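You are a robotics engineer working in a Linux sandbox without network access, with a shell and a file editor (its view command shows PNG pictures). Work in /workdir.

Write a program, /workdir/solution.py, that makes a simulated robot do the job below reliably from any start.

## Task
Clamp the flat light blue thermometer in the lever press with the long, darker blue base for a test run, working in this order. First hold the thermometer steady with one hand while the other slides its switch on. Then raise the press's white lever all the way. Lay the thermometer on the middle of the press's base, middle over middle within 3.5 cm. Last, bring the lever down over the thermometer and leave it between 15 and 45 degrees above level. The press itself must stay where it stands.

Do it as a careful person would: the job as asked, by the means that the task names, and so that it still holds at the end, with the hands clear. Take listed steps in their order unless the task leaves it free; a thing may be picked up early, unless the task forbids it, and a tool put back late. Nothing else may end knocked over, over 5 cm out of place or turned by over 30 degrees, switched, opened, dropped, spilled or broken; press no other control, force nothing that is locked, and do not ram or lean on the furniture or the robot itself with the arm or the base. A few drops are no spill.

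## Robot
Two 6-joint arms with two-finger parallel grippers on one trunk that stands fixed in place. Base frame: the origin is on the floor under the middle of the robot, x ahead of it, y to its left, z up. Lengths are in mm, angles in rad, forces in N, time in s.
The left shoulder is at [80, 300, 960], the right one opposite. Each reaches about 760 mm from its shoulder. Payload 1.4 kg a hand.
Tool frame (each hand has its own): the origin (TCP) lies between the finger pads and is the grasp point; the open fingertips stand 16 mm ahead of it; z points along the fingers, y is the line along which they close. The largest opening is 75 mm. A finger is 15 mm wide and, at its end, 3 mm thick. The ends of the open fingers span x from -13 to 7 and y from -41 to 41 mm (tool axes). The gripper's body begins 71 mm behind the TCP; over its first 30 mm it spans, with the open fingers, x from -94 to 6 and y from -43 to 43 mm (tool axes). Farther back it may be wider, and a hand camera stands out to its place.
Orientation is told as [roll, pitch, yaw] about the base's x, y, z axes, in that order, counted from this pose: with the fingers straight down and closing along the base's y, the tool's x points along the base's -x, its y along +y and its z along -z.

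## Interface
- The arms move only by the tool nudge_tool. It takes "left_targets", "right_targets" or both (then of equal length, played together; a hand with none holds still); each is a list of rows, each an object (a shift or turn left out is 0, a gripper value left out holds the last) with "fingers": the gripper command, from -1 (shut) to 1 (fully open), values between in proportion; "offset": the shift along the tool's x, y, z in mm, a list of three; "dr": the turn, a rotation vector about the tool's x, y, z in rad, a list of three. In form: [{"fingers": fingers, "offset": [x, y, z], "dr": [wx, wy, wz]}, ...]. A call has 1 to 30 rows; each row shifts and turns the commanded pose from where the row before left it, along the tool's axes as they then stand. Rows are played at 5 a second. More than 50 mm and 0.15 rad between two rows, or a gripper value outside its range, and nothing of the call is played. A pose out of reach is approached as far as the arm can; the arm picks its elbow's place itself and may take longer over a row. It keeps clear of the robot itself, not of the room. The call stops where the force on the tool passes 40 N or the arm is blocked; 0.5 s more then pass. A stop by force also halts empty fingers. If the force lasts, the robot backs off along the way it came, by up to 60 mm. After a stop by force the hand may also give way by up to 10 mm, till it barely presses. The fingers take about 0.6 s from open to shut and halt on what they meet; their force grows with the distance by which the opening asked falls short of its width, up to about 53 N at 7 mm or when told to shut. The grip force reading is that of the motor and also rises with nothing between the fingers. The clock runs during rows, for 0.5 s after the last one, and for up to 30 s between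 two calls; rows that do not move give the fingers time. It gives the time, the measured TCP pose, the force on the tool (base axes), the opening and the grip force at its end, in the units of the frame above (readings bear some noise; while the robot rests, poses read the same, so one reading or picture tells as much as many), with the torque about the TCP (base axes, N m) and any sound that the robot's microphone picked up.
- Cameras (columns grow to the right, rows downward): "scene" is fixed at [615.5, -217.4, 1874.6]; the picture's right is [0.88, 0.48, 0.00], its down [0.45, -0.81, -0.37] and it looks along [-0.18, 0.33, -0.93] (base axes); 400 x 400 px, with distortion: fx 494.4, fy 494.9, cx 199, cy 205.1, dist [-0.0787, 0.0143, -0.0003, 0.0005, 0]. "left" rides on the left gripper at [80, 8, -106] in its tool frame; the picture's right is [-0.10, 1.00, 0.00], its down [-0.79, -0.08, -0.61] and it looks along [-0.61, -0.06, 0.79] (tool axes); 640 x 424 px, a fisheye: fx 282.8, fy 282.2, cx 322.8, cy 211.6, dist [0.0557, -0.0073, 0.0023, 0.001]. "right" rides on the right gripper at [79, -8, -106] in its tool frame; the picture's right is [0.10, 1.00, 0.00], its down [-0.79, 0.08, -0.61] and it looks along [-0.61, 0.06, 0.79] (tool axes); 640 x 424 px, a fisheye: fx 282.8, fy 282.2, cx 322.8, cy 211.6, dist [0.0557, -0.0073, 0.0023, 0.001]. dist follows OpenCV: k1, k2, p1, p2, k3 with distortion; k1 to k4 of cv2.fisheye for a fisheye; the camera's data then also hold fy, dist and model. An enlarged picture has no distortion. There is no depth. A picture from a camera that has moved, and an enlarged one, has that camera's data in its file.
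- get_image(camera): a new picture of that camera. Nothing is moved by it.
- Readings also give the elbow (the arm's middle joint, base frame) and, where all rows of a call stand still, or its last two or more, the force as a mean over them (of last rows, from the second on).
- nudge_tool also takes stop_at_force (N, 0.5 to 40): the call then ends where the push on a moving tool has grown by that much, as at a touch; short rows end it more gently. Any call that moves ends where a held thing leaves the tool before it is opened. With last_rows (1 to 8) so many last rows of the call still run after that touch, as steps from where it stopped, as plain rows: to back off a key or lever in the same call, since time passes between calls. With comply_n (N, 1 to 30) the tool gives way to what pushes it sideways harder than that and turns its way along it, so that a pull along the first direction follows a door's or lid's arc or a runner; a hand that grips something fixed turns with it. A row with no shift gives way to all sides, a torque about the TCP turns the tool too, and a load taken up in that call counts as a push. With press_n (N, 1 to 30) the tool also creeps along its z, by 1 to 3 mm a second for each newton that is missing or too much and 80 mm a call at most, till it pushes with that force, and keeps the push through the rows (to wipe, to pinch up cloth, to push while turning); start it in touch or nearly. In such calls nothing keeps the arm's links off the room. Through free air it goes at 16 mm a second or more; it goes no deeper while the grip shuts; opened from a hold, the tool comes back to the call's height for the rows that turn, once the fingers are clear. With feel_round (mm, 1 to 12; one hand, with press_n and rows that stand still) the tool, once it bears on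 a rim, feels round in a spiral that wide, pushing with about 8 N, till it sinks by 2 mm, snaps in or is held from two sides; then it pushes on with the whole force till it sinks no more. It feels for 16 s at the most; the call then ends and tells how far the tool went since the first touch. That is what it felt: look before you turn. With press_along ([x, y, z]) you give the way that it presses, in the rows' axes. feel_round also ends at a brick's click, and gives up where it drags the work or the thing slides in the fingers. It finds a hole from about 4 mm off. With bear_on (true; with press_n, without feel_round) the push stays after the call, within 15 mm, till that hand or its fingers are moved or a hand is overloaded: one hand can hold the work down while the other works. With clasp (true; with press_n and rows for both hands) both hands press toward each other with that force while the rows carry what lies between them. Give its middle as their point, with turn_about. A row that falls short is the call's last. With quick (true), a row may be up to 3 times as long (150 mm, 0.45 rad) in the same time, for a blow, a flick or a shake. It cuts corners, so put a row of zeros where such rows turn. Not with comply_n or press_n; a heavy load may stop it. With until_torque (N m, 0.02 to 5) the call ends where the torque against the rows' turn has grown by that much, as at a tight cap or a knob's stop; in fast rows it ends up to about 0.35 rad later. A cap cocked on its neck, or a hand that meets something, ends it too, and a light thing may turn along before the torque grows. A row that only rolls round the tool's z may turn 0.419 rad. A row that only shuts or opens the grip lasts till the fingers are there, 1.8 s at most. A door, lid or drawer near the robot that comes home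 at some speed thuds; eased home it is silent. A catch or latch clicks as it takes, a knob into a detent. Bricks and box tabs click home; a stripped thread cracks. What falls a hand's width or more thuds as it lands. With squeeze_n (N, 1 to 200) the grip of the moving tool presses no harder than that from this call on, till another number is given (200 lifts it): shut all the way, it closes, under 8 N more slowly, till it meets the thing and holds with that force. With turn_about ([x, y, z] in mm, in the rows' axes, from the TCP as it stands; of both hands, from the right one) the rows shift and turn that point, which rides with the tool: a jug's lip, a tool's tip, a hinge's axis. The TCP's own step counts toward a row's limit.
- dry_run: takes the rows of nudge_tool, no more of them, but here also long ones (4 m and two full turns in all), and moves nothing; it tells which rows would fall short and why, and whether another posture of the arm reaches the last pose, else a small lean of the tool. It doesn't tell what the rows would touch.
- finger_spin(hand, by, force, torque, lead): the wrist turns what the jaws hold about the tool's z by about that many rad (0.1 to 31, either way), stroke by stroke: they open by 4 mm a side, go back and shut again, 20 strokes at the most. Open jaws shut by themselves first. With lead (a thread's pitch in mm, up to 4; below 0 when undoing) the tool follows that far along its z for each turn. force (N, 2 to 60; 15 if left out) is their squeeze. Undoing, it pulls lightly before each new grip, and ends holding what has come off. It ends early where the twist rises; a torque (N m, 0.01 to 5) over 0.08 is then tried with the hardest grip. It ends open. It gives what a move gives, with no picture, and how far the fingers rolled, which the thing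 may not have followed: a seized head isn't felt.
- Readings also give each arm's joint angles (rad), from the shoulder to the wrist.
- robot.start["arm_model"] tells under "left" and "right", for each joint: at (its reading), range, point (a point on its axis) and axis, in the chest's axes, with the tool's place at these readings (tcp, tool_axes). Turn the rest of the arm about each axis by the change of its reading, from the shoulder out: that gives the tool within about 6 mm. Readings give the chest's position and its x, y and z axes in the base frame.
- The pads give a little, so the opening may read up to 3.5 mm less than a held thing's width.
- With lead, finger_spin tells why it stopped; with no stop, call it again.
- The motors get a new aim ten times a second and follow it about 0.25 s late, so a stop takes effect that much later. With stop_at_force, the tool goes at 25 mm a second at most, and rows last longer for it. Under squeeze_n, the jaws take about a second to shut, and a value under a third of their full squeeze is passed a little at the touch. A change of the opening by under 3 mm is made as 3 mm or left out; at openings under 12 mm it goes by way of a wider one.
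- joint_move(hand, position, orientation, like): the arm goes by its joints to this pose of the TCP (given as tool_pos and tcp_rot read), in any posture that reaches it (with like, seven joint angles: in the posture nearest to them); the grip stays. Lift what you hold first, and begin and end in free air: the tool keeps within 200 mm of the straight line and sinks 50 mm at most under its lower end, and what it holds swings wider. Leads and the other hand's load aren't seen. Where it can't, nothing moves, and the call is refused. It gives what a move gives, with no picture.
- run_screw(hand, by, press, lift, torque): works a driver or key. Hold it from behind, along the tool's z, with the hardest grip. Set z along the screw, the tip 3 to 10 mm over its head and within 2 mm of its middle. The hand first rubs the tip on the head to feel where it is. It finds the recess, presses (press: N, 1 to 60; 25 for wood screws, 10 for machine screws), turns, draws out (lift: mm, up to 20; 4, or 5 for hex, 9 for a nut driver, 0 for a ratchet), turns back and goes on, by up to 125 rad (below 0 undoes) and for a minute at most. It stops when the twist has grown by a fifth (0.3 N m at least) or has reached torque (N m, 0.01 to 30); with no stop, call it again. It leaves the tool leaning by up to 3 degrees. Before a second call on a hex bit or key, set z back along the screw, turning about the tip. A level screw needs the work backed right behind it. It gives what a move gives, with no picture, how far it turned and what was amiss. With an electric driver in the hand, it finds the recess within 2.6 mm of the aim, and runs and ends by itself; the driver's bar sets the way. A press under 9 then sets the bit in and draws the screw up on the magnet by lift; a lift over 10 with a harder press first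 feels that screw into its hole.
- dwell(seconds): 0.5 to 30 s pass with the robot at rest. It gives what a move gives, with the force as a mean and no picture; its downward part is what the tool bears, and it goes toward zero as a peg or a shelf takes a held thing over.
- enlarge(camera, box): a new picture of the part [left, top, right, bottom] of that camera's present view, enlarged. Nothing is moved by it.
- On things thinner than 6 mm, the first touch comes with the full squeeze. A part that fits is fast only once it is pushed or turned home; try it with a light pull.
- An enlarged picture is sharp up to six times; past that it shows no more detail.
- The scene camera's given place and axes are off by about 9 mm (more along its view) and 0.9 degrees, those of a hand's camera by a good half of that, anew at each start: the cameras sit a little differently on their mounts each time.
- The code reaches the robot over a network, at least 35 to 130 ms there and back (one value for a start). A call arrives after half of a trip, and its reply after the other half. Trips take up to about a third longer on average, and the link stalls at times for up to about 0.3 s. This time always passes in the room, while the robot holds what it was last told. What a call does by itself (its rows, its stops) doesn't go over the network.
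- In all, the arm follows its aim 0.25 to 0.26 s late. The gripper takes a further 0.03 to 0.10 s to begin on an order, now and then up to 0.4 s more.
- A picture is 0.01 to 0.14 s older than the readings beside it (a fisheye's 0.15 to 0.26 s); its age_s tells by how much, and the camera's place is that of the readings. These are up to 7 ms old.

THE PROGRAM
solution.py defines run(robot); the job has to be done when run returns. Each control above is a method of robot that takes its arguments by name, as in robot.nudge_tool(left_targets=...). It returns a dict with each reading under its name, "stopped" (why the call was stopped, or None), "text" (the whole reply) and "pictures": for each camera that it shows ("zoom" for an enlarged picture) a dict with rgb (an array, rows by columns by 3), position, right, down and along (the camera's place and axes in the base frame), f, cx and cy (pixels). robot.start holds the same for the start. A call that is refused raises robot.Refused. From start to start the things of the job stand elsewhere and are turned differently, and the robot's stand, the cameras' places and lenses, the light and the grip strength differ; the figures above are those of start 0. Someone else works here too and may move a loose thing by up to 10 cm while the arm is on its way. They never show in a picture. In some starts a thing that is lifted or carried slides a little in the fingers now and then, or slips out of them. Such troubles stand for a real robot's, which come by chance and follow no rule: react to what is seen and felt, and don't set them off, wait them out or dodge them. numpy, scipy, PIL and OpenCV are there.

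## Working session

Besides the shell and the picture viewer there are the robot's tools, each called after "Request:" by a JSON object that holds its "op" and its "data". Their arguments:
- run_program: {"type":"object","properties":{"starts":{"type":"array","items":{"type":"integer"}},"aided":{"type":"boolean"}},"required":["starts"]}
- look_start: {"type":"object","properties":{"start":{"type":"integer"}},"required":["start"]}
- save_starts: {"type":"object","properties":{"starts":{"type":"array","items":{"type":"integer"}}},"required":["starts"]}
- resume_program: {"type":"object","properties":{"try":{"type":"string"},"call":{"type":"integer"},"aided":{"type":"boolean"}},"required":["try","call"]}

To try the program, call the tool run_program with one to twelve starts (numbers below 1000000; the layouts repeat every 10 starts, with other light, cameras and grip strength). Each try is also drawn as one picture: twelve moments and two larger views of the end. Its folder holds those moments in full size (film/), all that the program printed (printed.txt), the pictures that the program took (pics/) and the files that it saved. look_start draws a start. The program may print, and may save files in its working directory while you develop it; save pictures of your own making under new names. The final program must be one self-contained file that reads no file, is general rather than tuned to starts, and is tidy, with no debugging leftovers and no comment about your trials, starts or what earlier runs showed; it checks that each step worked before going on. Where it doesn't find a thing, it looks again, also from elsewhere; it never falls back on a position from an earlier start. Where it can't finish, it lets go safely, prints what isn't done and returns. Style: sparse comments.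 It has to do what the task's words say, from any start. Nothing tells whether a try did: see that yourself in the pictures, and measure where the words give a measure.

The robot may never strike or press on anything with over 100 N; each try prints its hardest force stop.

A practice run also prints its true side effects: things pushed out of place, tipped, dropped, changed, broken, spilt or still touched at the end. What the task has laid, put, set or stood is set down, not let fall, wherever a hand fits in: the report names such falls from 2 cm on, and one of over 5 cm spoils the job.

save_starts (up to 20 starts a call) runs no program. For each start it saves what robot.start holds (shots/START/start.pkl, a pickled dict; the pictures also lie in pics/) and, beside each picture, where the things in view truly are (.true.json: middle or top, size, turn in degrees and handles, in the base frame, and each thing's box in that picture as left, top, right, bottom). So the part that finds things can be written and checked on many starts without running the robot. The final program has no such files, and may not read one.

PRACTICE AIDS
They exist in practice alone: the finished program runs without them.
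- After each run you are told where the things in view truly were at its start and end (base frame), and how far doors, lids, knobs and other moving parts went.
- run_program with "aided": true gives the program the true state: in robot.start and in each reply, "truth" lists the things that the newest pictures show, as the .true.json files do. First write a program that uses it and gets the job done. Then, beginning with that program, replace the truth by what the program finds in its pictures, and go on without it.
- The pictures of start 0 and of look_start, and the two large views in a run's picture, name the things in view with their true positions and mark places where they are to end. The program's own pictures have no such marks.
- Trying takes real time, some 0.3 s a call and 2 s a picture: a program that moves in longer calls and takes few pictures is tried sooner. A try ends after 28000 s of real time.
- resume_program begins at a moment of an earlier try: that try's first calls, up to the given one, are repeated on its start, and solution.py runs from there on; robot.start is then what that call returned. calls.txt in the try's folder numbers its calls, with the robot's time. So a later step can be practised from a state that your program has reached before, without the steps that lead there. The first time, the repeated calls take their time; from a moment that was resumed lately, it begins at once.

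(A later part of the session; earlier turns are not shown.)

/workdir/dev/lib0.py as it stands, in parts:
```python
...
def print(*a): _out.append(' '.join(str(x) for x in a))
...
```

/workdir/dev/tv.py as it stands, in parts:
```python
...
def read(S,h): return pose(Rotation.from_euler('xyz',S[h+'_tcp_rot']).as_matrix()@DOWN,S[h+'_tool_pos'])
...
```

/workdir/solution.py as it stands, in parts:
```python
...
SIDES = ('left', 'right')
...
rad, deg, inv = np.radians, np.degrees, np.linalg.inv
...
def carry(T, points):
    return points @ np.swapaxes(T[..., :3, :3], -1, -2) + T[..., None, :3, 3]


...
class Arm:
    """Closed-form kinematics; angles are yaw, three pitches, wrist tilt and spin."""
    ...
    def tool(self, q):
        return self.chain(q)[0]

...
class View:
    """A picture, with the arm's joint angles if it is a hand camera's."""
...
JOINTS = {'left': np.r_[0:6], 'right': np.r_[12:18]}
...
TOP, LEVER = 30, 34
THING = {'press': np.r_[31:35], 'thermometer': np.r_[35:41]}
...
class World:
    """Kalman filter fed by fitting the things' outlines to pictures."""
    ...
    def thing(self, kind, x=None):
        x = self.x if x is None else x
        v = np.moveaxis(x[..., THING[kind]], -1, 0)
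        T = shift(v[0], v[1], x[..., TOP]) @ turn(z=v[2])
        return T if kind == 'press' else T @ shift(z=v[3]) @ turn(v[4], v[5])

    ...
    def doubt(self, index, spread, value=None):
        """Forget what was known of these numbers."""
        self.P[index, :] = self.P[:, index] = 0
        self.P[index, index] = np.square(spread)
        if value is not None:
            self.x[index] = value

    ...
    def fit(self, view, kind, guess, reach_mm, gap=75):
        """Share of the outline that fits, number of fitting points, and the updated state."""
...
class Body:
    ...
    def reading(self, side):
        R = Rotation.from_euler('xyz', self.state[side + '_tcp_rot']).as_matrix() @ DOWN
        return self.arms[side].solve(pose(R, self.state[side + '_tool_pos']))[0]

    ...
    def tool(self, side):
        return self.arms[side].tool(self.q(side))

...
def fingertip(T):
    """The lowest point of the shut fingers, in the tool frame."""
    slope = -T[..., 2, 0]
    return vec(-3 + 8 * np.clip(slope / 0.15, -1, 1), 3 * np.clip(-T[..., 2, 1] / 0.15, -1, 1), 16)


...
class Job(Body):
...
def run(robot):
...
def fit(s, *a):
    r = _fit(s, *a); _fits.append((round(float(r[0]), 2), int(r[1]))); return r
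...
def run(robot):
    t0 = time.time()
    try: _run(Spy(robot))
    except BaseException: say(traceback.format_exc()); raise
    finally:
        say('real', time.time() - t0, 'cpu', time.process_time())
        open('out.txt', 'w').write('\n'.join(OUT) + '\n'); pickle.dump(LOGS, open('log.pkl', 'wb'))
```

```bash
cd /workdir; cat src/g_job.py dev/hook.py dev/mk.sh dev/off.py
```

```text
# ---------------------------------------------------------------- the job

class Job(Body):
    SIZE = {'press': 140, 'thermometer': 75}

    def __init__(self, robot):
        super().__init__(robot)
        self.effort = 6.0

    def middle(self, kind):
        return place(self.world.thing(kind) @ shift(z=30 if kind == 'press' else 11))

    def survey(self):
        w, pictures = self.world, self.robot.start['pictures']
        for side in SIDES:
            w.see_fingers(View(pictures[side], side, self.arms[side], self.reading(side)), self.gap(side))
            raised = shift(10, 0, 150) @ pose(p=place(self.tool(side))) @ leaning(0, rad(25))
            self.rest[side] = self.arms[side].solve(raised)[0]
        self.send({side: [self.arms[side].solve(shift(z=70) @ self.tool(side))[0], self.rest[side]] for side in SIDES})
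        v = self.view('scene')
        w.doubt(THING['press'], [300, 300, 3, .01], [550, 0, 0, 0]); w.see(v, 'press', 400, np.pi)
        w.doubt(THING['thermometer'], [300, 300, 3, .2, .003, .003], [550, 0, 0, 0, 0, 0]); w.see(v, 'thermometer', 400, np.pi)
        for kind in THING:
            w.see(self.view('scene', self.middle(kind), self.SIZE[kind]), kind)
        corners = np.vstack([carry(w.thing('press'), vec(*grid([-100, 100], [-40, 40]), 0)),
                             carry(w.thing('thermometer'), vec(*grid([-55, 55], [-22, 22]), 0))])
        self.front, self.back = corners[:, 0].min(), corners[:, 0].max() + 15
        for side in SIDES:
            self.inspect(side, 'press')
            self.park(side)

    def park(self, side):
        if norm(self.q(side) - self.rest[side]) > 0.15:
            self.travel(side, self.arms[side].tool(self.rest[side]), self.gap(side))

    def look(self, side, kind):
        w = self.world
        if kind == 'thermometer':
            w.put(w.thing(kind))
        return w.see(self.view(side), kind, 130 if kind == 'thermometer' else 35, rad(20 if kind == 'thermometer' else 8))

    def inspect(self, side, kind):
        """Look at a thing with a hand's camera, from up to three places."""
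        towards, lean, spin = grid(rad(np.arange(0, 360, 20)), rad([30, 45, 60]), rad([-90, -45, 0, 45, 90]))
        T = pose(p=self.middle(kind)) @ leaning(towards, lean, spin) @ shift(z=-130)
        q, ok = self.arms[side].solve(T)
        ok &= (self.room(side, q, 75, other=self.balls(OTHER[side])) > 25) & (q[:, 2] > 0.4)
        cost = norm(q - self.q(side)) - 0.01 * (T @ shift(80, 0, -106))[:, 2, 3]
        for _ in range(3):
            if ok.any():
                i = np.where(ok, cost, np.inf).argmin()
                self.travel(side, T[i])
                if self.look(side, kind):
                    return True
                ok &= norm(q - q[i]) > 0.9
        return False

    def approach(self, side, kind, local, gap, back=(65, 30)):
        """Bring the hand close to a pose on a thing, looking as it comes nearer."""
        for distance in back:
            T = self.world.thing(kind) @ local @ shift(z=-distance)
            if self.arms[side].solve(T)[1] or distance == back[-1]:
                self.travel(side, T, gap)
                self.look(side, kind)

    def push(self, side, q, force, at):
        return q + (1 + FLEX) * self.arms[side].wind_up(q, force, at)

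    def hold_down(self, side, H, weight):
        """Rest the shut fingers on the base and bear on it."""
        self.approach(side, 'press', H, 0)
        T = self.world.thing('press') @ H
        self.line(side, shift(z=3) @ T)
        self.settle(side, shift(z=3) @ T)
        self.line(side, shift(z=-5) @ T, 0.2)
        T = self.tool(side)
        q, at = self.q(side), carry(T, fingertip(T)[None])[0]
        say('  touch', carry(inv(self.world.thing('press')), at[None])[0])
        self.send({side: [self.push(side, q, -weight * EZ, at)]}, 0.6)
        T = self.tool(side)
        say('  loaded', carry(inv(self.world.thing('press')) @ T, fingertip(T)[None])[0], self.state[side + '_ft_force'])
        self.view(side)
        return self.q(side), fingertip(T)

    def stroke(self, goal):
        w = self.world
        start = w.joint('press')
        holder, H, weight, G, end = plan_stroke(self, start, goal, 20)
        lifter, up = OTHER[holder], goal > start
        say('STROKE', deg(start), [(int(a), float(v), h[0]) for a, v, h in plan_stroke.info], 'N', weight, 'spot', carry(H, fingertip(H)[None])[0], 'hz', H[:3, 2], 'gz', G[:3, 2])
        if self.room(lifter, self.q(lifter), self.gap(lifter), other=arm_balls(self.arms[holder], self.arms[holder].solve(w.thing('press') @ H)[0], 0)) < 60:
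            self.park(lifter)
        held, tip = self.hold_down(holder, H, weight)
        self.approach(lifter, 'press', lever_frame(start) @ G, LEVER_GAP)
        press, start = w.thing('press'), w.joint('press')
        self.line(lifter, press @ lever_frame(start) @ G)
        self.settle(lifter, press @ lever_frame(start) @ G)
        self.fingers(lifter, 0, 45)
        G0, G = G, inv(press @ lever_frame(start)) @ self.tool(lifter)
        say('  gripped', self.gap(lifter), place(G) - place(G0), truth())
        sign, axes = (1 if up else -1), press[:3, :3]
        spot = carry(self.arms[holder].tool(held), tip[None])[0]
        angle, effort, stuck = start, self.effort - 2, 0
        for step in range(60):
            ahead = angle + sign * min(rad(5), sign * (end - angle) + rad(1.5))
            point, force, answer = lever_load(ahead, up)
            drift = (carry(self.tool(holder), tip[None])[0] - spot) * [1, 1, 0]
            brace = axes @ answer * effort - weight * EZ - drift * min(1, 6 / max(norm(drift), 1e-6))
            q, now = self.arms[lifter].solve(press @ lever_frame(np.array([ahead, angle])) @ G)[0]
            pull = self.push(lifter, q, axes @ force * effort, carry(press, point[None])[0])
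            pull += SLACK * np.clip((q - now) / rad(1), -1, 1)
            bear = self.push(holder, held, brace, spot)
            if not self.send({holder: [bear], lifter: [pull]}, 0.2):
                break
            p = carry(inv(press), place(self.tool(lifter))[None] - drift)[0] - HINGE
            was, angle = angle, np.arctan2(p[2], -p[0]) - np.arctan2(G[2, 3], -G[0, 3])
            self.view(SIDES[step % 2])
            say(f'  F {effort:.0f} ang {deg(angle):.1f} r {norm(p[[0, 2]]) - norm(G[[0, 2], 3]):.1f} y {p[1] - G[1, 3]:.1f} drift {drift @ axes} strain {strain(self.arms[holder], held, bear - self.reading(holder) - self.offset(holder)):.2f} {strain(self.arms[lifter], q, pull - self.reading(lifter) - self.offset(lifter)):.2f}', self.state[lifter + '_ft_force'], truth()[-52:])
            gain = sign * (angle - was)
            stuck = stuck + 1 if gain < rad(1) else 0
            if (sign * (end - angle) < rad(1.5) and end < LEVER_UP - 0.01) or (up and angle > LEVER_UP - rad(5) and stuck > 1) or effort > 26:
                break
            effort += np.clip(0.6 * (4 - deg(gain)), -2, 2)
        self.effort = max(4, effort - 3)
        self.send({holder: [self.push(holder, held, -weight * EZ, spot)], lifter: [self.q(lifter)]}, 0.6)
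        self.fingers(lifter, LEVER_GAP)
        self.line(lifter, self.tool(lifter) @ shift(z=-40))
        self.send({holder: [self.q(holder)]}, 0.6)
        self.line(holder, shift(z=5) @ self.tool(holder) @ shift(z=-40))
        w.doubt(THING['press'], [6, 6, 0.06, 0.05], [*w.x[THING['press'][:3]], angle])
        for side in (holder, lifter):
            self.look(side, 'press')
        say('END', truth())


def run(robot):
    job = Job(robot)
    job.survey()
    for _ in range(4):
        if job.world.joint('press') < LEVER_UP - rad(4):
            job.stroke(LEVER_UP)
    for side in SIDES:
        job.park(side)
    job.world.see(job.view('scene', job.middle('press'), 160), 'press')
    for _ in range(3):
        if job.world.joint('press') > rad(40):
            job.stroke(rad(32))
    for side in SIDES:
        job.park(side)


# ---- dev hooks
import pickle, time, traceback
np.set_printoptions(precision=1, suppress=True, linewidth=220)
OUT = []; LOGS = []; TRUTH = {}
def say(*a): OUT.append(' '.join(str(round(float(x), 2)) if isinstance(x, (float, np.floating)) else str(x) for x in a))
class Spy:
    def __init__(s, r): s.r = r; s.start = r.start; s.Refused = r.Refused; s.note('start', {}, r.start); s.n = 0; s.t = 0
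    def note(s, k, kw, rep):
        LOGS.append((k, kw, rep))
        for t in rep.get('truth') or []: TRUTH[t['name']] = t
    def __getattr__(s, k):
        def f(**kw):
            rep = getattr(s.r, k)(**kw); s.note(k, kw, rep); s.n += 1; s.t = rep.get('t', s.t)
            if rep.get('stopped') or 'short by' in rep['text']: say('  !!', s.n, [l for l in rep['text'].split('\n') if 'short by' in l or 'stopped' in l])
            for l in rep['text'].split('\n'):
                if 'sound' in l or 'heard' in l: say('  sound', s.n, l)
            return rep
        return f
def truth():
    g = lambda n, k: TRUTH.get(n, {}).get(k)
    return f"TRUE th {g('bath thermometer','centre')} {g('bath thermometer','yaw')} t{g('bath thermometer','tilt')} sw {g('bath thermometer switch','now')} pr {g('pill crusher','centre')} {g('pill crusher','yaw')} t{g('pill crusher','tilt')} lev {g('pill crusher lever','now')}" if TRUTH else ''
_adopt = World.adopt; _fit = World.fit; _fits = []
def fit(s, *a):
    r = _fit(s, *a); _fits.append((round(float(r[0]), 2), int(r[1]))); return r
def adopt(s, view, kind, guesses, *a):
    _fits.clear(); x0 = s.x.copy(); ok = _adopt(s, view, kind, guesses, *a); d = ''
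    if kind != 'fingers':
        D = inv(s.relative(view, kind, x0)) @ s.relative(view, kind, s.x)
        d = f'moved {place(D)} {deg(rotvec(D))} at {place(s.thing(kind))} {deg(heading(s.thing(kind))):.1f} j{deg(s.x[LEVER]):.1f}'
    say('  see', len(LOGS) - 1, view.side, kind[:5], ok, max(_fits, key=lambda f: f[0] * f[1]), d); LOGS.append(('see', (view.side, kind, ok, s.relative(view, kind, s.x), s.joint(kind)), {})); return ok
World.fit = fit; World.adopt = adopt
_run = run
def run(robot):
    t0 = time.time()
    try: _run(Spy(robot))
    except BaseException: say(traceback.format_exc()); raise
    finally:
        say('real', time.time() - t0, 'cpu', time.process_time())
        open('out.txt', 'w').write('\n'.join(OUT) + '\n'); pickle.dump(LOGS, open('log.pkl', 'wb'))
cd /workdir; cat src/a_base.py src/b_shape.py src/c_see.py src/d_move.py "$@" dev/hook.py > solution.py; python -m py_compile solution.py
import pickle,glob,time,json,sys
exec(''.join(open(f).read() for f in sorted(glob.glob('/workdir/src/[a-f]_*.py'))))
np.set_printoptions(precision=1,suppress=True,linewidth=200)
LAY={0:(591,-47,572,123,-22),1:(540,-86,572,193,-64),2:(473,-78,489,163,134),3:(559,-109,555,36,13),4:(505,-115,488,40,-72),5:(545,-128,542,139,104),6:(535,-257,541,2,29),7:(545,-65,514,56,22),8:(628,-113,609,78,35),9:(445,-59,480,98,57)}
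class Fake:
    start=pickle.load(open('/workdir/shots/3/start.pkl','rb'))
def body(l,th=None,lever=0):
    b=Body(Fake); w=b.world; w.x[TOP]=880; w.x[THING['press']]=[l[2],l[3],rad(l[4]),lever]; w.x[THING['thermometer']]=[l[0],l[1],0,0,0,0]
    c=np.vstack([carry(w.thing('press'),vec(*grid([-100,100],[-40,40]),0)),carry(w.thing('thermometer'),vec(*grid([-55,55],[-22,22]),0))])
    b.front,b.back=c[:,0].min(),c[:,0].max()+15
    if th is not None: w.put(th(w),True)
    return b
def desc(b,plan):
    h,H,N,G,end=plan; T=b.world.thing('press')@H; z=T[:3,2]; c=carry(H,fingertip(H)[None])[0]
    return f"hold {h[0]} at {c[:2]} head {deg(np.arctan2(z[1],z[0])):.0f} lean {deg(np.arccos(-z[2])):.0f} N {N} grip z {G[:3,2]}"
if __name__=='__main__':
  for k,l in LAY.items():
    t0=time.time(); b=body(l,lambda w:shift(500,-260,880)); p=plan_stroke(b,0,LEVER_UP,22); print(k,'UP',[(int(a),float(v),h[0]) for a,v,h in plan_stroke.info],desc(b,p),round(time.time()-t0,1))
    b=body(l,lambda w:w.thing('press')@shift(-12,0,14)@turn(z=1.57),LEVER_UP); p=plan_stroke(b,LEVER_UP,rad(33),22); print(k,'  DN',[(int(a),float(v),h[0]) for a,v,h in plan_stroke.info],desc(b,p))
```

```bash
cd /workdir; ls runs/015_start6 runs/015_start6/film; ls runs/015_start6/pics | tail -40 | tr '\n' ' '; cut -c1-260 runs/015_start6/out.txt | grep -v '^  see' | head -60
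```

```text
runs/015_start6:
calls.txt
film
film.png
log.pkl
out.txt
pics
printed.txt
solution.py

runs/015_start6/film:
00_0s.png
01_16s.png
02_30s.png
03_48s.png
04_64s.png
05_86s.png
06_100s.png
07_120s.png
08_142s.png
09_172s.png
10_191s.png
11_224s.png
165_right.json 165_right.png 174_right.json 174_right.png 177_left.json 177_left.png 179_left.json 179_left.png 187_left.json 187_left.png 189_right.json 189_right.png 192_left.json 192_left.png 194_right.json 194_right.png 196_left.json 196_left.png 198_right.json 198_right.png 200_left.json 200_left.png 202_right.json 202_right.png 204_left.json 204_left.png 206_right.json 206_right.png 208_left.json 208_left.png 210_right.json 210_right.png 212_left.json 212_left.png 215_right.json 215_right.png 217_left.json 217_left.png 224_right.json 224_right.png STROKE -0.06 [(40, 23.7, 'r'), (80, 22.6, 'r')] N 28.0 spot [-42.  -7.  14.] hz [ 0.5  0.8 -0.4] gz [-0.3 -0.8 -0.5]
  touch [-40.8  -7.9  15.4]
  loaded [-41.   -4.8  32.1] [1.2, 0.3, 30.7]
  gripped 20.0 [-0.4 -1.3  0.1] TRUE th [535.0, -257.0, 891.0] -90.0 t0 sw 0.0 pr [541.0, 2.0, 910.0] 29.0 t0 lev 0.2
  F 4 ang -1.3 r -2.5 y 3.1 drift [ 0.3 -1.1  0. ] strain 0.93 0.24 [-5.9, 3.0, -7.9] 0.0 t0 sw 0.0 pr [541.0, 2.0, 910.0] 29.0 t0 lev 0.5
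  F 6 ang -1.7 r -2.5 y 3.1 drift [ 0.3 -0.6  0. ] strain 0.93 0.31 [-6.6, 1.9, -10.3] 0.0 t0 sw 0.0 pr [541.0, 2.0, 910.0] 29.0 t0 lev 0.6
  F 8 ang -2.3 r -2.3 y 3.3 drift [ 0.3 -0.6  0. ] strain 0.93 0.39 [-3.5, 0.8, -11.5] 0.0 t0 sw 0.0 pr [541.0, 2.0, 910.0] 29.0 t0 lev 0.7
  F 10 ang -2.7 r -1.9 y 3.8 drift [ 0.3 -0.4  0. ] strain 0.94 0.46 [-1.8, 1.4, -13.2] 0.0 t0 sw 0.0 pr [541.0, 2.0, 910.0] 29.0 t0 lev 0.8
  F 12 ang -2.8 r -1.4 y 4.4 drift [ 0.3 -0.7  0. ] strain 0.94 0.53 [2.8, 0.9, -12.3] 0.0 t0 sw 0.0 pr [541.0, 2.0, 910.0] 29.0 t0 lev 1.4
  F 14 ang -2.1 r -1.1 y 4.4 drift [ 0.3 -0.3  0. ] strain 0.94 0.59 [-4.3, 0.9, -19.6] 0.0 t0 sw 0.0 pr [541.0, 2.0, 910.0] 29.0 t0 lev 2.5
  F 16 ang 0.2 r -1.0 y 4.5 drift [ 0.4 -0.5  0. ] strain 0.94 0.64 [-1.7, 1.3, -18.7] 0.0 t0 sw 0.0 pr [541.0, 2.0, 910.0] 29.0 t0 lev 5.2
  F 17 ang 3.5 r -3.3 y 4.4 drift [ 0.4 -0.6  0. ] strain 0.94 0.66 [-7.1, 1.7, -18.0] 0.0 t0 sw 0.0 pr [541.0, 2.0, 910.0] 29.0 t0 lev 8.7
  F 17 ang 8.0 r -2.5 y 3.9 drift [ 0.6 -0.5  0. ] strain 0.95 0.64 [-1.4, 0.7, -15.7] .0 t0 sw 0.0 pr [540.0, 2.0, 911.0] 28.0 t1 lev 12.8
  F 17 ang 12.2 r -3.6 y 2.6 drift [-0.4  0.1  0. ] strain 0.95 0.62 [-10.1, -2.1, -20.3] .0 t0 sw 0.0 pr [540.0, 2.0, 911.0] 28.0 t1 lev 16.7
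  F 17 ang 17.6 r -4.0 y 3.6 drift [-0.7 -0.8  0. ] strain 0.95 0.59 [-11.2, 0.4, -16.6] .0 t0 sw 0.0 pr [539.0, 2.0, 911.0] 27.0 t2 lev 21.7
  F 16 ang 22.7 r -4.6 y 0.1 drift [-0.7  2.1  0. ] strain 0.97 0.52 [-13.7, -1.9, -16.3] .0 t0 sw 0.0 pr [539.0, 2.0, 911.0] 26.0 t2 lev 26.4
  F 16 ang 27.7 r -4.7 y 3.6 drift [-0.7 -0.7  0. ] strain 0.96 0.48 [-9.7, -1.3, -14.1] .0 t0 sw 0.0 pr [539.0, 2.0, 911.0] 26.0 t1 lev 31.0
  F 15 ang 32.7 r -4.9 y 0.9 drift [-0.4  1.8  0. ] strain 0.98 0.43 [-6.5, -3.5, -13.1] .0 t0 sw 0.0 pr [540.0, 2.0, 911.0] 25.0 t1 lev 35.6
  F 14 ang 38.5 r -4.6 y 3.2 drift [ 0.  -1.2  0. ] strain 0.97 0.38 [-11.6, -2.4, -12.2] .0 t0 sw 0.0 pr [540.0, 2.0, 911.0] 24.0 t1 lev 41.0
END TRUE th [535.0, -257.0, 891.0] -90.0 t0 sw 0.0 pr [540.0, 2.0, 910.0] 24.0 t0 lev 41.0
STROKE 40.51 [(80, 22.6, 'r')] N 30.0 spot [-82.   7.  14.] hz [ 0.2  0.8 -0.6] gz [ 0.5 -0.8  0.4]
  touch [-81.5   6.4  12.9]
  loaded [-80.5   9.7  28.8] [4.8, 1.2, 33.0]
  gripped 20.0 [ 0.  -1.2 -0.5] TRUE th [535.0, -257.0, 891.0] -90.0 t0 sw 0.0 pr [540.0, 2.0, 910.0] 24.0 t0 lev 40.6
  F 9 ang 38.5 r -5.1 y -0.2 drift [-0.2  0.3  0. ] strain 0.95 0.60 [-6.8, -5.7, -10.0] .0 t0 sw 0.0 pr [540.0, 2.0, 910.0] 24.0 t0 lev 42.0
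  F 11 ang 38.3 r -5.2 y 0.4 drift [1.1 0.8 0. ] strain 0.98 0.68 [-3.8, -6.3, -6.6] .0 t0 sw 0.0 pr [540.0, 2.0, 910.0] 24.0 t0 lev 42.3
  F 13 ang 37.3 r -6.4 y 0.7 drift [1.8 1.  0. ] strain 0.99 0.78 [-5.5, -6.5, -5.5] .0 t0 sw 0.0 pr [540.0, 2.0, 910.0] 24.0 t0 lev 42.5
  F 15 ang 38.4 r -13.0 y 2.7 drift [-4.3  0.7  0. ] strain 0.95 0.87 [-5.3, -5.0, -5.8] .0 t0 sw 0.0 pr [540.0, 5.0, 910.0] 26.0 t0 lev 42.8
  F 17 ang 39.0 r -16.8 y 4.6 drift [-5.8  0.7  0. ] strain 0.95 0.96 [-9.1, -4.6, -12.5] .0 t0 sw 0.0 pr [541.0, 8.0, 910.0] 27.0 t0 lev 43.5
  F 19 ang 40.0 r -19.7 y 6.3 drift [-4.4  1.1  0. ] strain 0.98 1.06 [-13.6, -2.4, -15.3] 0 t0 sw 0.0 pr [540.0, 13.0, 910.0] 30.0 t0 lev 45.1
  !! 99 ['stopped in row 4 (right hand): the force on the tool passed its limit at 74 N (the readings are from after the stop); the commanded pose is now the measured one']
END TRUE th [535.0, -257.0, 891.0] -90.0 t0 sw 0.0 pr [536.0, 63.0, 910.0] 74.0 t0 lev 46.0
STROKE 39.98 [(80, 22.6, 'r')] N 30.0 spot [-82.   7.  14.] hz [ 0.2  0.8 -0.6] gz [ 0.5 -0.8  0.4]
  touch [-99.9  -1.   -3.5]
  !! 118 ['stopped in row 9 (right hand): the force on the tool passed its limit at 43 N (the readings are from after the stop); the commanded pose is now the measured one']
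  loaded [-97.7  -1.3  -3.2] [10.0, 0.6, 3.8]
  gripped 0.0 [-1.6 -1.1 -3.2] TRUE th [535.0, -257.0, 891.0] -90.0 t0 sw 0.0 pr [536.0, 63.0, 910.0] 74.0 t0 lev 46.0
  !! 130 ['stopped in row 26 (right hand): the force on the tool passed its limit at 45 N (the readings are from after the stop); the commanded pose is now the measured one']
  !! 131 ['stopped in row 8 (right hand): the arm was blocked (hand on something outside); the commanded pose is now the measured one']
END TRUE th [535.0, -257.0, 891.0] -90.0 t0 sw 0.0 pr [536.0, 63.0, 910.0] 74.0 t0 lev 46.0
STROKE 39.98 [(80, 22.6, 'r')] N 30.0 spot [-82.   7.  14.] hz [ 0.2  0.8 -0.6] gz [ 0.5 -0.8  0.4]
  touch [-83.8   0.   -1.6]
  loaded [-81.6   3.9  13.7] [-0.4, 0.5, 33.9]
  !! 150 ['stopped in row 2 (right hand): the arm was blocked (hand on something outside); the commanded pose is now the measured one']
  gripped 0.0 [ 0.6 -0.3 -0.1] TRUE th [535.0, -257.0, 891.0] -90.0 t0 sw 0.0 pr [536.0, 63.0, 910.0] 74.0 t0 lev 46.0
  F 11 ang 70.9 r 70.4 y 22.0 drift [-2.2  6.6  0. ] strain 1.04 0.04 [-1.0, -0.2, -1.9] 0 t0 sw 0.0 pr [536.0, 63.0, 910.0] 74.0 t0 lev 46.0
  F 9 ang 98.9 r 47.0 y 34.7 drift [-17.6  -7.5   0. ] strain 0.95 0.05 [-2.8, 0.8, -2.1] 0 t0 sw 0.0 pr [536.0, 63.0, 910.0] 74.0 t0 lev 46.0
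  F 7 ang 100.4 r 42.0 y 10.7 drift [-20.3  11.1   0. ] strain 1.00 0.06 [-8.5, 3.4, -4.9] 0 t0 sw 0.0 pr [536.0, 63.0, 910.0] 74.0 t0 lev 46.0
  F 8 ang 101.4 r 46.6 y 21.1 drift [-16.3   5.4   0. ] strain 0.99 0.05 [-3.9, 1.8, -2.3] 0 t0 sw 0.0 pr [536.0, 63.0, 910.0] 74.0 t0 lev 46.0
  F 10 ang 103.5 r 54.9 y 27.6 drift [-15.5   4.5   0. ] strain 1.00 0.05 [-6.6, 1.6, -3.4] 0 t0 sw 0.0 pr [536.0, 63.0, 910.0] 74.0 t0 lev 46.0
  F 11 ang 105.1 r 59.4 y 32.2 drift [-17.   4.   0.] strain 0.99 0.04 [-6.1, 1.2, -4.0] 0 t0 sw 0.0 pr [536.0, 63.0, 910.0] 74.0 t0 lev 46.0
  F 13 ang 108.1 r 66.6 y 38.8 drift [-21.5   3.9   0. ] strain 0.98 0.03 [8.0, -3.5, 4.5] 0 t0 sw 0.0 pr [536.0, 63.0, 910.0] 74.0 t0 lev 46.0
  F 13 ang 112.5 r 74.7 y 39.6 drift [-37.4   5.8   0. ] strain 0.97 0.03 [1.0, -0.4, 0.0] 0 t0 sw 0.0 pr [536.0, 63.0, 910.0] 74.0 t0 lev 46.0
  F 13 ang 113.1 r 76.0 y 39.6 drift [-40.4   5.6   0. ] strain 0.97 0.03 [4.4, -1.6, 3.6] 0 t0 sw 0.0 pr [536.0, 63.0, 910.0] 74.0 t0 lev 46.0
  F 15 ang 114.8 r 85.6 y 47.6 drift [-40.6   6.1   0. ] strain 0.97 0.02 [2.3, -1.7, 1.1] 0 t0 sw 0.0 pr [536.0, 63.0, 910.0] 74.0 t0 lev 46.0
  F 16 ang 118.2 r 97.2 y 52.1 drift [-52.2   9.1   0. ] strain 0.95 0.02 [-8.7, 3.4, -4.9] 0 t0 sw 0.0 pr [536.0, 63.0, 910.0] 74.0 t0 lev 46.0
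  F 17 ang 120.1 r 104.5 y 51.6 drift [-61.7  10.2   0. ] strain 0.95 0.02 [1.5, -0.5, 1.1] 0 t0 sw 0.0 pr [536.0, 63.0, 910.0] 74.0 t0 lev 46.0
  F 18 ang 121.0 r 110.6 y 57.4 drift [-62.4  10.5   0. ] strain 0.95 0.02 [-0.2, 0.7, -0.4] 0 t0 sw 0.0 pr [536.0, 63.0, 910.0] 74.0 t0 lev 46.0
  F 20 ang 123.5 r 123.8 y 66.6 drift [-71.3  11.2   0. ] strain 0.94 0.03 [-4.6, 1.1, -3.8] 0 t0 sw 0.0 pr [536.0, 63.0, 910.0] 74.0 t0 lev 46.0
  F 21 ang 125.5 r 137.7 y 69.0 drift [-82.8  13.2   0. ] strain 0.93 0.02 [0.4, -0.2, 0.0] 0 t0 sw 0.0 pr [536.0, 63.0, 910.0] 74.0 t0 lev 46.0
```

View /workdir/start0/pics/000_scene.png

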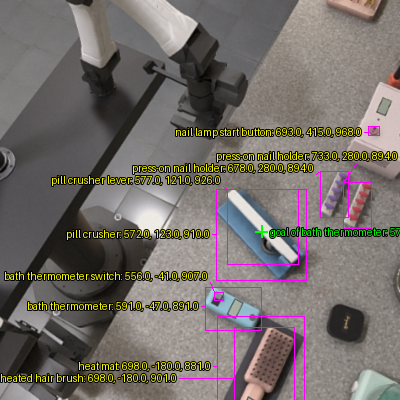

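```bash
cd /workdir; cat dev/mos.py; ls runs/015_start6/pics/*.png | xargs -n1 basename | tr '\n' ' '; sed -n 70,104p runs/015_start6/calls.txt | cut -c1-160
```

```text
import sys, glob, pickle, cv2, numpy as np
# mos.py RUNPREFIX cams [indices]
run = sorted(glob.glob(f'/workdir/runs/{sys.argv[1]}*'))[-1]
fs = [f for f in sorted(glob.glob(run + '/pics/*.png'))[3:] if any(c in f.split('/')[-1] for c in sys.argv[2].split(','))]
print(len(fs), [f.split('/')[-1][:-4] for f in fs])
if len(sys.argv) > 3: fs = [fs[int(i)] for i in sys.argv[3].split(',')]
ims = []
for f in fs:
    im = cv2.imread(f); s = 400 / im.shape[0]; im = cv2.resize(im, None, fx=s, fy=s, interpolation=cv2.INTER_AREA)
    cv2.putText(im, f.split('/')[-1][:-4], (5, 20), 0, .6, (0, 255, 255), 2); ims.append(im)
rows = [[]]
for im in ims:
    if sum(i.shape[1] for i in rows[-1]) + im.shape[1] > 1620: rows.append([])
    rows[-1].append(im)
rows = [np.hstack(r) for r in rows]; W = max(r.shape[1] for r in rows)
cv2.imwrite('/tmp/a.png', np.vstack([np.pad(r, ((0, 0), (0, W - r.shape[1]), (0, 0))) for r in rows]))
000_left.png 000_right.png 000_scene.png 002_scene.png 003_zoom.png 004_zoom.png 006_left.png 010_right.png 016_right.png 018_right.png 027_right.png 030_left.png 033_left.png 039_left.png 041_right.png 043_left.png 045_right.png 047_left.png 050_right.png 052_left.png 054_right.png 056_left.png 058_right.png 061_left.png 063_right.png 065_left.png 067_right.png 070_left.png 077_right.png 078_left.png 082_right.png 084_right.png 092_right.png 095_left.png 097_left.png 103_left.png 105_right.png 108_left.png 110_right.png 112_left.png 114_right.png 123_right.png 124_left.png 128_right.png 130_right.png 140_right.png 142_left.png 144_left.png 159_right.png 160_left.png 163_right.png 165_right.png 174_right.png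 177_left.png 179_left.png 187_left.png 189_right.png 192_left.png 194_right.png 196_left.png 198_right.png 200_left.png 202_right.png 204_left.png 206_right.png 208_left.png 210_right.png 212_left.png 215_right.png 217_left.png 224_right.png 70 81.8 s get_image
71 83.0 s nudge_tool
72 83.0 s get_image
73 84.1 s nudge_tool
74 84.9 s nudge_tool
75 85.6 s nudge_tool
76 86.4 s nudge_tool
77 87.8 s nudge_tool
78 89.9 s nudge_tool
79 90.0 s get_image
80 94.0 s nudge_tool
81 94.1 s get_image
82 95.2 s nudge_tool
83 95.2 s get_image
84 96.5 s nudge_tool
85 97.3 s nudge_tool
86 99.8 s nudge_tool
87 103.6 s nudge_tool
88 103.7 s get_image
89 105.0 s nudge_tool
90 105.1 s get_image
91 106.3 s nudge_tool
92 106.3 s get_image
93 107.9 s nudge_tool
94 107.9 s get_image
95 109.1 s nudge_tool
96 109.2 s get_image
97 110.3 s nudge_tool
98 110.4 s get_image
99 111.7 s nudge_tool
100 113.7 s nudge_tool
101 115.2 s nudge_tool
102 116.4 s nudge_tool
103 118.5 s nudge_tool
104 120.0 s nudge_tool
```

```bash
cd /workdir; python dev/mos.py 015 left,right 25,28,29,30,31,32 >/dev/null; python - <<'E'
import cv2,numpy as np
a=cv2.imread('/tmp/a.png'); print(a.shape)
f=[cv2.imread(f'/workdir/runs/015_start6/film/{n}.png') for n in ('05_86s','06_100s')]
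print(f[0].shape)
cv2.imwrite('/tmp/b.png',np.hstack(f))
E
```

```text
(1200, 1208, 3)
(400, 640, 3)
```

View /tmp/a.png

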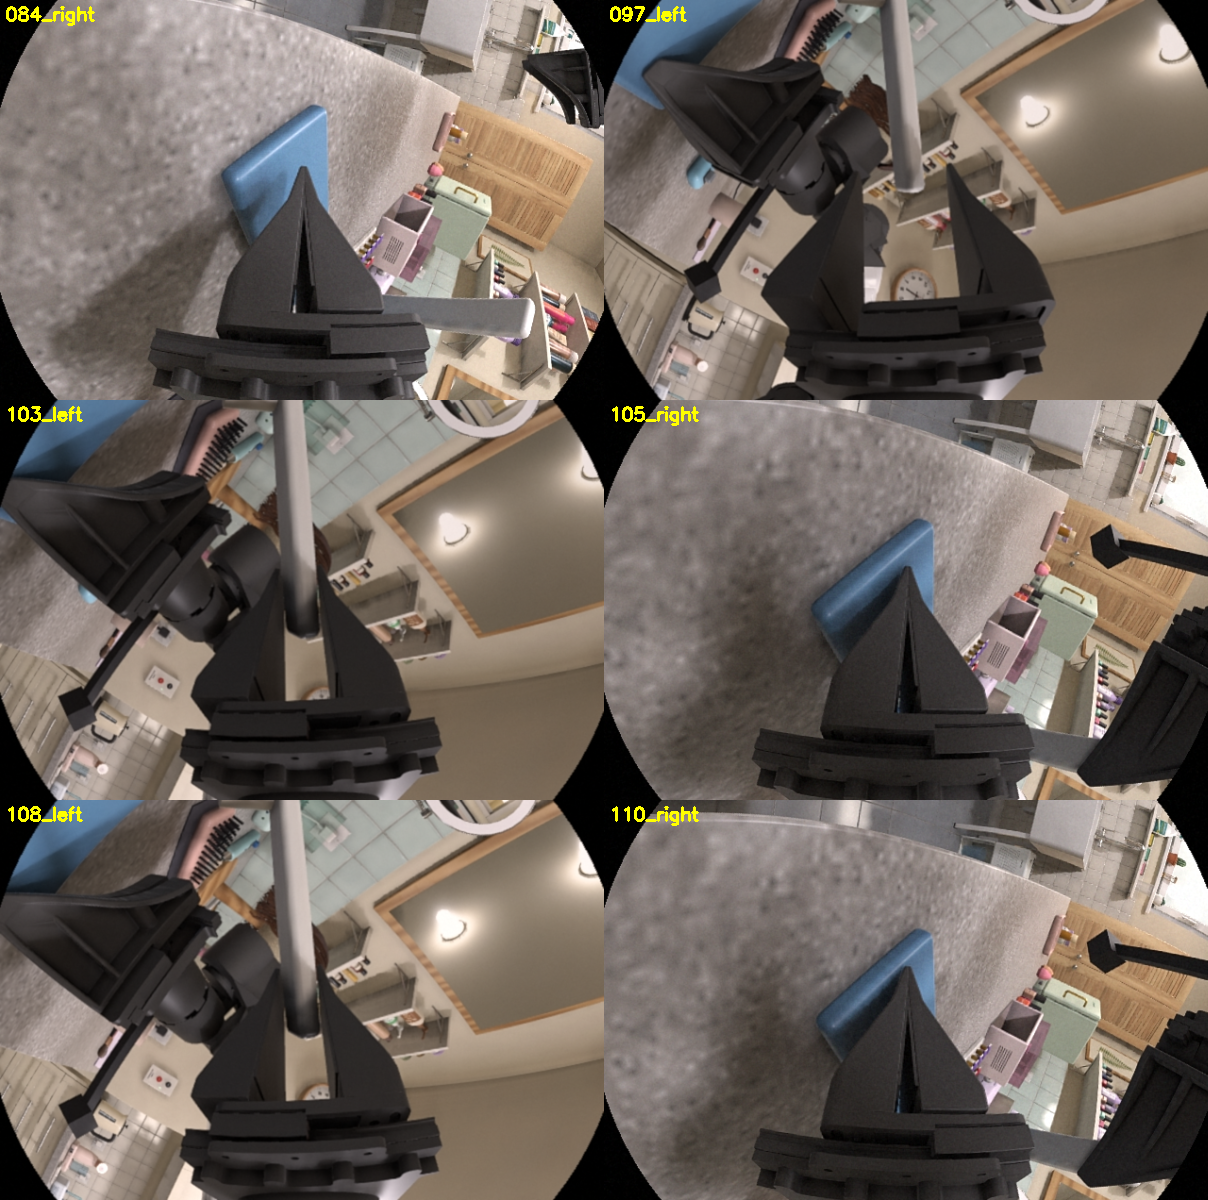

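View /tmp/b.png

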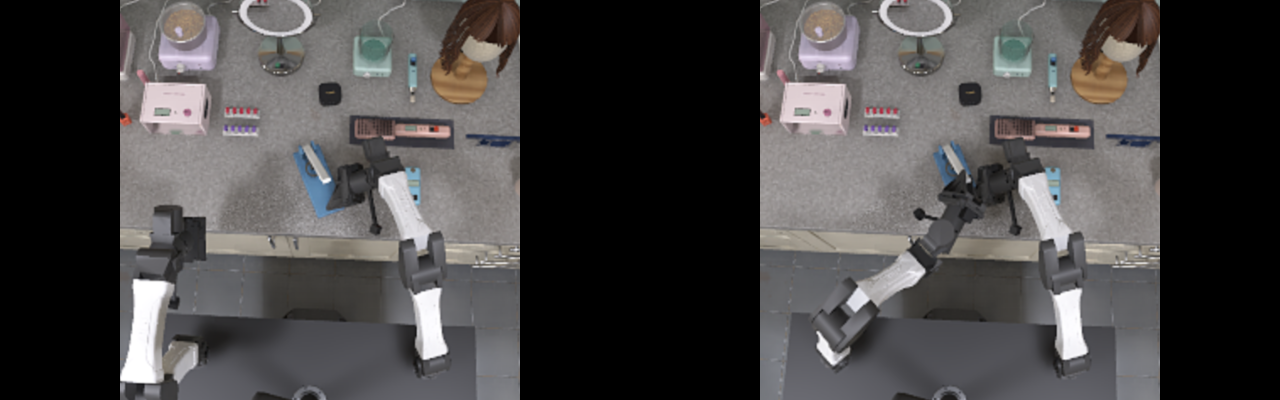

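```bash
cd /workdir; cat > dev/flex.py <<'E'
import pickle, sys
run_dir='/workdir/runs/015_start6'
src=open(run_dir+'/solution.py').read().split('# ---- dev hooks')[0]
exec(src)
np.set_printoptions(precision=1,suppress=True,linewidth=220)
L=[e for e in pickle.load(open(run_dir+'/log.pkl','rb')) if e[0]!='see']
TR={}
class Done(Exception): pass
class Rep:
    start=L[0][2]; i=0
    def __getattr__(s,k):
        def f(**kw):
            s.i+=1
            if s.i>99: raise Done
            assert L[s.i][0]==k,(s.i,k)
            for t in L[s.i][2].get('truth') or []: TR[t['name']]=t
            return L[s.i][2]
        return f
def say(*a): pass
def truth(): return ''
rec=[]
_view=Job.view
def view(s,side,*a):
    v=_view(s,side,*a)
    if side!='scene':
        rec.append(dict(i=s.robot.i,side=side,view=v,x=s.world.x.copy(),P=s.world.P.copy(),read={k:s.reading(k) for k in SIDES},aim=dict(s.aim),tr=pickle.loads(pickle.dumps(TR)),ft={k:(s.state[k+'_ft_force'],s.state[k+'_ft_torque']) for k in SIDES}))
    return v
Job.view=view
try: run(Rep())
except Done: pass
arms={k:Arm(Rep.start,k) for k in SIDES}
for r in rec: r['view']=r['view'].__dict__
pickle.dump((rec,{k:a.__dict__ for k,a in arms.items()}),open('/tmp/flex.pkl','wb'))
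for r in rec:
    print(r['i'],r['side'][0],'lagL',deg(r['aim']['left']-r['read']['left']),'lagR',deg(r['aim']['right']-r['read']['right']))
print(rec[-1]['tr']['pill crusher'],rec[-1]['tr']['pill crusher lever'])
E
python dev/flex.py
```

```text
6 l lagL [-0.   0.3  0.4 -0.9  0.3 -0.2] lagR [-0.1  0.  -0.5 -0.3  0.   0.1]
9 r lagL [ 0.5 -0.3  0.4  0.5 -0.1  0.5] lagR [ 0.2  1.1 -1.5 -0.1 -0.4  0.7]
13 r lagL [ 0.3 -0.2  0.2  0.4 -0.2  0.4] lagR [ 0.1  0.6 -0.9  0.3 -0.7  0.2]
15 r lagL [ 0.3 -0.2  0.2  0.5 -0.2  0.4] lagR [ 0.1  0.5  0.1 -0.2  0.4  0.5]
22 r lagL [ 0.4 -0.2  0.1  0.5 -0.   0.5] lagR [ 0.  10.7  5.8  6.5 26.1 -6.5]
25 l lagL [-0.4  1.  -0.8 -0.3  0.5 -0.4] lagR [ 0.1 10.8  5.6  6.7 26.1 -6.6]
27 l lagL [-0.5  0.8 -0.6 -0.5 -0.8 -0.6] lagR [ 0.1 10.8  5.6  6.7 26.1 -6.6]
32 l lagL [ 0.5 -1.8 -2.7 -1.   4.8 -4.6] lagR [ 0.5  9.8  5.5  6.9 22.8 -6.5]
34 r lagL [ 0.3 -2.9 -2.3 -3.6  5.1 -4.4] lagR [ 0.3  9.7  5.6  6.9 23.1 -6.5]
36 l lagL [ 0.3 -3.7 -2.5 -5.3  6.2 -4.5] lagR [ 0.3  9.7  5.5  7.  23.  -6.5]
38 r lagL [ 0.2 -4.5 -3.  -6.7  7.  -4.5] lagR [ 0.2  9.6  5.9  6.4 23.2 -6.4]
40 l lagL [ 0.1 -5.4 -3.4 -7.9  7.4 -4.1] lagR [ 0.3  9.8  5.6  7.  23.  -6.5]
42 r lagL [-0.  -6.1 -3.9 -9.   7.9 -3.6] lagR [ 0.2  9.6  5.9  6.5 23.1 -6.5]
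44 l lagL [-0.1 -6.5 -4.7 -9.5  8.  -2.3] lagR [ 0.3  9.6  5.8  6.9 23.  -6.5]
46 r lagL [ -0.   -6.9  -4.6 -10.5   8.   -1.7] lagR [ 0.3  9.7  6.2  7.2 22.5 -6.3]
48 l lagL [  0.5  -6.5  -4.9 -10.8   8.   -0.8] lagR [ 0.3  9.8  6.2  8.  22.3 -6.4]
50 r lagL [ 1.1 -5.7 -5.9 -9.   7.9 -0.4] lagR [ 0.1  9.9  6.   8.3 22.5 -6.7]
52 l lagL [  1.5  -5.4  -4.9 -10.5   7.2  -0.6] lagR [ 0.3  9.6  6.8  8.3 21.9 -6.5]
54 r lagL [ 2.  -4.9 -4.5 -9.7  6.2 -1.5] lagR [-0.7  9.8  6.5  8.9 22.8 -6.8]
56 l lagL [ 2.3 -4.2 -4.5 -8.8  5.  -2. ] lagR [ 0.3  9.9  6.7 10.5 20.9 -6.7]
58 r lagL [ 2.7 -3.9 -3.9 -8.6  3.8 -2.9] lagR [-0.5  9.9  6.6 11.2 21.7 -6.9]
60 l lagL [ 2.9 -3.5 -3.1 -8.7  2.5 -2.6] lagR [ 0.6  9.9  7.  12.7 19.9 -6.4]
66 r lagL [ 0.2 -0.7 -0.  -0.5  0.7 -0.2] lagR [-0.1 -1.3  0.5 -1.1 -0.8  0.5]
67 l lagL [ 0.2 -0.7 -0.  -0.5  0.7 -0.2] lagR [-0.1 -1.3  0.5 -1.1 -0.8  0.5]
70 r lagL [ 0.3 -0.5  0.1  1.1 -0.3  0.2] lagR [ 0.1  0.4 -0.4  0.3  0.6 -0. ]
72 r lagL [ 0.3 -0.4  0.   1.1 -0.3  0.2] lagR [ 0.1 -1.3  1.  -0.9  0.7  0.6]
79 r lagL [ 0.2 -0.5  0.1  1.  -0.3  0.2] lagR [ 0.1 11.   5.1 -0.9 26.7 -6.2]
81 l lagL [-0.1  0.9  0.4 -1.4 -0.3  0.5] lagR [ 0.1 10.9  5.2 -1.  26.7 -6.2]
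83 l lagL [ 0.2  1.  -0.8  0.1  0.4  0.1] lagR [ 0.1 10.9  5.2 -1.  26.7 -6.2]
88 l lagL [  3.4  -3.1  -4.  -10.8  -4.8  -1.7] lagR [ 0.3 10.2  6.   6.8 24.8 -6.4]
90 r lagL [  2.8  -3.   -2.9 -16.7  -6.5   0.7] lagR [ 0.2 10.3  6.4  9.3 24.9 -6.6]
92 l lagL [  3.1  -3.6  -3.5 -18.9  -7.5   1.3] lagR [ 0.3 10.5  6.8  9.6 24.5 -6.3]
94 r lagL [  3.3  -4.   -3.9 -21.7  -7.9   2.4] lagR [ 0.1 10.3  5.8  4.4 25.  -6.1]
96 l lagL [  3.8  -4.8  -5.2 -21.2  -8.6   1.9] lagR [ 0.  10.1  6.2  4.3 25.  -6.1]
98 r lagL [  4.1  -5.7  -5.9 -22.   -8.9   2.5] lagR [ 0.1 10.3  6.6  8.2 24.8 -6.2]
{'name': 'pill crusher', 'centre': [540.0, 13.0, 910.0], 'size': [200.0, 80.0, 60.0], 'yaw': 30.0, 'tilt': 0, 'foot_top_z': [880.0, 940.0]} {'name': 'pill crusher lever', 'centre': [563.0, 26.0, 983.0], 'handles': [[513.0, -3.0, 1047.0]], 'moves': 'turns', 'axis': [-0.51, 0.86, 0.0], 'pivot': [614.0, 56.0, 930.0], 'now': 45.1, 'shut_open': [0.0, 80.0]}
```

```bash
cd /workdir; cat > dev/flex2.py <<'E'
import pickle
exec(open('/workdir/runs/015_start6/solution.py').read().split('# ---- dev hooks')[0])
np.set_printoptions(precision=1,suppress=True,linewidth=220)
rec,ad=pickle.load(open('/tmp/flex.pkl','rb'))
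arms={}
for k in ad: arms[k]=Arm.__new__(Arm); arms[k].__dict__=ad[k]
rows=[]
for r in rec:
    v=View.__new__(View); v.__dict__=r['view']; s=r['side']
    lag=r['aim'][s]-r['read'][s]
    if np.abs(lag).max()<rad(3): continue
    tr=r['tr']; 
    w=World(arms,880); w.x=r['x'].copy()
    ref=(541,2,29) if r['i']<62 else (540,2,24)
    w.x[THING['press']]+=[tr['pill crusher']['centre'][0]-ref[0],tr['pill crusher']['centre'][1]-ref[1],rad(tr['pill crusher']['yaw']-ref[2]),0]
    w.x[LEVER]=rad(tr['pill crusher lever']['now'])
    w.P=np.eye(41)*1e-8
    w.doubt(THING['press'],[.5,.5,.006,.004]); w.doubt(JOINTS[s],rad([.5,1,1,2,2,2]))
    x0=w.x.copy(); best=None
    for f in (0,.05,.1,.15):
        g=x0.copy(); g[JOINTS[s]]-=f*lag
        share,good,st=w.fit(v,'press',g,6)
        if st is not None and (best is None or share*good>best[0]): best=(share*good,share,good,st)
    if best is None: print(r['i'],s,'none'); continue
    d=(best[3][0]-x0)[JOINTS[s]]
    print(r['i'],s[0],round(best[1],2),best[2],'lag',deg(lag),'d',deg(d),'sd',deg(np.sqrt(np.diag(best[3][1])[JOINTS[s]])),'tilt',tr['pill crusher']['tilt'])
    if best[1]>.45 and tr['pill crusher']['tilt']==0: rows.append((lag,d))
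lag,d=np.array(rows).transpose(1,0,2)
print((-(lag*d).sum(0)/(lag*lag).sum(0)*100))
# tip constraint
for r in rec:
  if r['i'] in (22,79):
    s='right'; lag=r['aim'][s]-r['read'][s]; w=World(arms,880); w.x=r['x']
    for f in ([0]*6,[.1,.1,.1,0,0,0],[0,0,0,.1,.1,.1]):
        T=arms[s].tool(r['read'][s]+w.x[JOINTS[s]]-np.array(f)*lag); print(r['i'],f,carry(inv(w.thing('press'))@T,fingertip(T)[None])[0])
E
python dev/flex2.py
```

```text
22 r 0.46 66 lag [ 0.  10.7  5.8  6.5 26.1 -6.5] d [ 0.1 -0.7 -0.7 -0.6 -1.5  0.5] sd [0.1 0.4 0.7 0.8 0.4 0.5] tilt 0
32 l 0.61 41 lag [ 0.5 -1.8 -2.7 -1.   4.8 -4.6] d [-0.1  0.9 -0.4 -0.6  1.   0. ] sd [0.1 0.3 0.6 1.1 0.6 0.5] tilt 0
34 right none
36 l 0.74 37 lag [ 0.3 -3.7 -2.5 -5.3  6.2 -4.5] d [-0.2 -0.5  0.3  1.   0.1  0.9] sd [0.2 0.3 0.7 1.2 0.8 0.5] tilt 0
38 right none
40 l 0.54 29 lag [ 0.1 -5.4 -3.4 -7.9  7.4 -4.1] d [-0.1 -0.3  0.1  1.3  0.1  0.6] sd [0.2 0.4 0.7 1.2 0.8 0.8] tilt 0
42 r 0.27 30 lag [ 0.2  9.6  5.9  6.5 23.1 -6.5] d [-0.3 -0.5 -0.3 -0.5 -2.6  0.3] sd [0.1 0.6 0.9 1.4 0.6 1.2] tilt 0
44 l 0.65 33 lag [-0.1 -6.5 -4.7 -9.5  8.  -2.3] d [-0.2  0.9 -0.2  0.2  0.   0.2] sd [0.2 0.5 0.7 1.5 0.9 0.8] tilt 0
46 r 0.31 37 lag [ 0.3  9.7  6.2  7.2 22.5 -6.3] d [-0.4 -0.6 -0.3 -0.2 -2.3 -0.3] sd [0.1 0.7 0.8 1.4 0.8 1.1] tilt 0
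48 l 0.71 34 lag [  0.5  -6.5  -4.9 -10.8   8.   -0.8] d [-0.2  0.5  0.4  0.3  0.4  1.6] sd [0.2 0.6 0.7 1.4 0.9 0.8] tilt 1
50 r 0.3 38 lag [ 0.1  9.9  6.   8.3 22.5 -6.7] d [-0.1 -0.7 -0.1  0.1 -2.1 -0.6] sd [0.1 0.7 0.8 1.3 1.  1. ] tilt 1
52 l 0.76 44 lag [  1.5  -5.4  -4.9 -10.5   7.2  -0.6] d [-0.4  0.3  0.2  0.5  0.3  0.9] sd [0.2 0.5 0.7 0.9 0.7 0.7] tilt 2
54 r 0.42 58 lag [-0.7  9.8  6.5  8.9 22.8 -6.8] d [ 0.3 -1.3 -0.6  0.4 -0.  -0.5] sd [0.1 0.5 0.7 0.8 0.5 0.5] tilt 2
56 l 0.77 44 lag [ 2.3 -4.2 -4.5 -8.8  5.  -2. ] d [-0.4  0.4  0.7 -0.7  0.8  0.4] sd [0.2 0.5 0.7 1.  0.7 0.9] tilt 1
58 r 0.32 45 lag [-0.5  9.9  6.6 11.2 21.7 -6.9] d [ 0.  -1.  -0.7 -0.  -0.9 -0.3] sd [0.1 0.6 0.7 1.  0.6 0.6] tilt 1
60 l 0.82 46 lag [ 2.9 -3.5 -3.1 -8.7  2.5 -2.6] d [-0.3  0.5  0.   0.5  1.   0.9] sd [0.2 0.6 0.7 1.2 0.8 1. ] tilt 1
79 r 0.38 55 lag [ 0.1 11.   5.1 -0.9 26.7 -6.2] d [ 0.3 -0.9 -0.9  0.1 -1.4  0.8] sd [0.1 0.4 0.7 0.7 0.2 0.5] tilt 0
88 l 0.65 44 lag [  3.4  -3.1  -4.  -10.8  -4.8  -1.7] d [-0.4  0.2  0.3  0.2  0.7  0.8] sd [0.3 0.6 0.8 1.5 0.9 0.4] tilt 0
90 r 0.29 38 lag [ 0.2 10.3  6.4  9.3 24.9 -6.6] d [ 0.2 -1.  -0.6 -1.  -1.2  1. ] sd [0.1 0.4 0.7 0.8 0.3 0.5] tilt 0
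92 l 0.65 45 lag [  3.1  -3.6  -3.5 -18.9  -7.5   1.3] d [-0.5  0.1  0.4  0.4  0.8  0.7] sd [0.3 0.5 0.7 1.5 0.8 0.3] tilt 0
94 r 0.36 40 lag [ 0.1 10.3  5.8  4.4 25.  -6.1] d [ 0.2 -1.  -0.7 -0.7 -1.2  0.5] sd [0.1 0.5 0.8 0.8 0.5 0.5] tilt 0
96 l 0.62 44 lag [  3.8  -4.8  -5.2 -21.2  -8.6   1.9] d [-0.5  0.1  0.4  0.5  0.8  0.6] sd [0.3 0.5 0.7 1.5 0.8 0.3] tilt 0
98 r 0.35 42 lag [ 0.1 10.3  6.6  8.2 24.8 -6.2] d [ 0.  -1.2 -0.6 -0.6 -1.4  0.9] sd [0.1 0.4 0.7 0.7 0.4 0.5] tilt 0
[14.   5.4  5.8  3.5  4.9  8.8]
22 [0, 0, 0, 0, 0, 0] [-43.5  -9.6  -1.2]
22 [0.1, 0.1, 0.1, 0, 0, 0] [-41.2  -9.9  10.6]
22 [0, 0, 0, 0.1, 0.1, 0.1] [-44.   -6.1   6.5]
79 [0, 0, 0, 0, 0, 0] [-84.    2.   -1.8]
79 [0.1, 0.1, 0.1, 0, 0, 0] [-81.8   1.8   8.9]
79 [0, 0, 0, 0.1, 0.1, 0.1] [-83.8   7.3   5.2]
```

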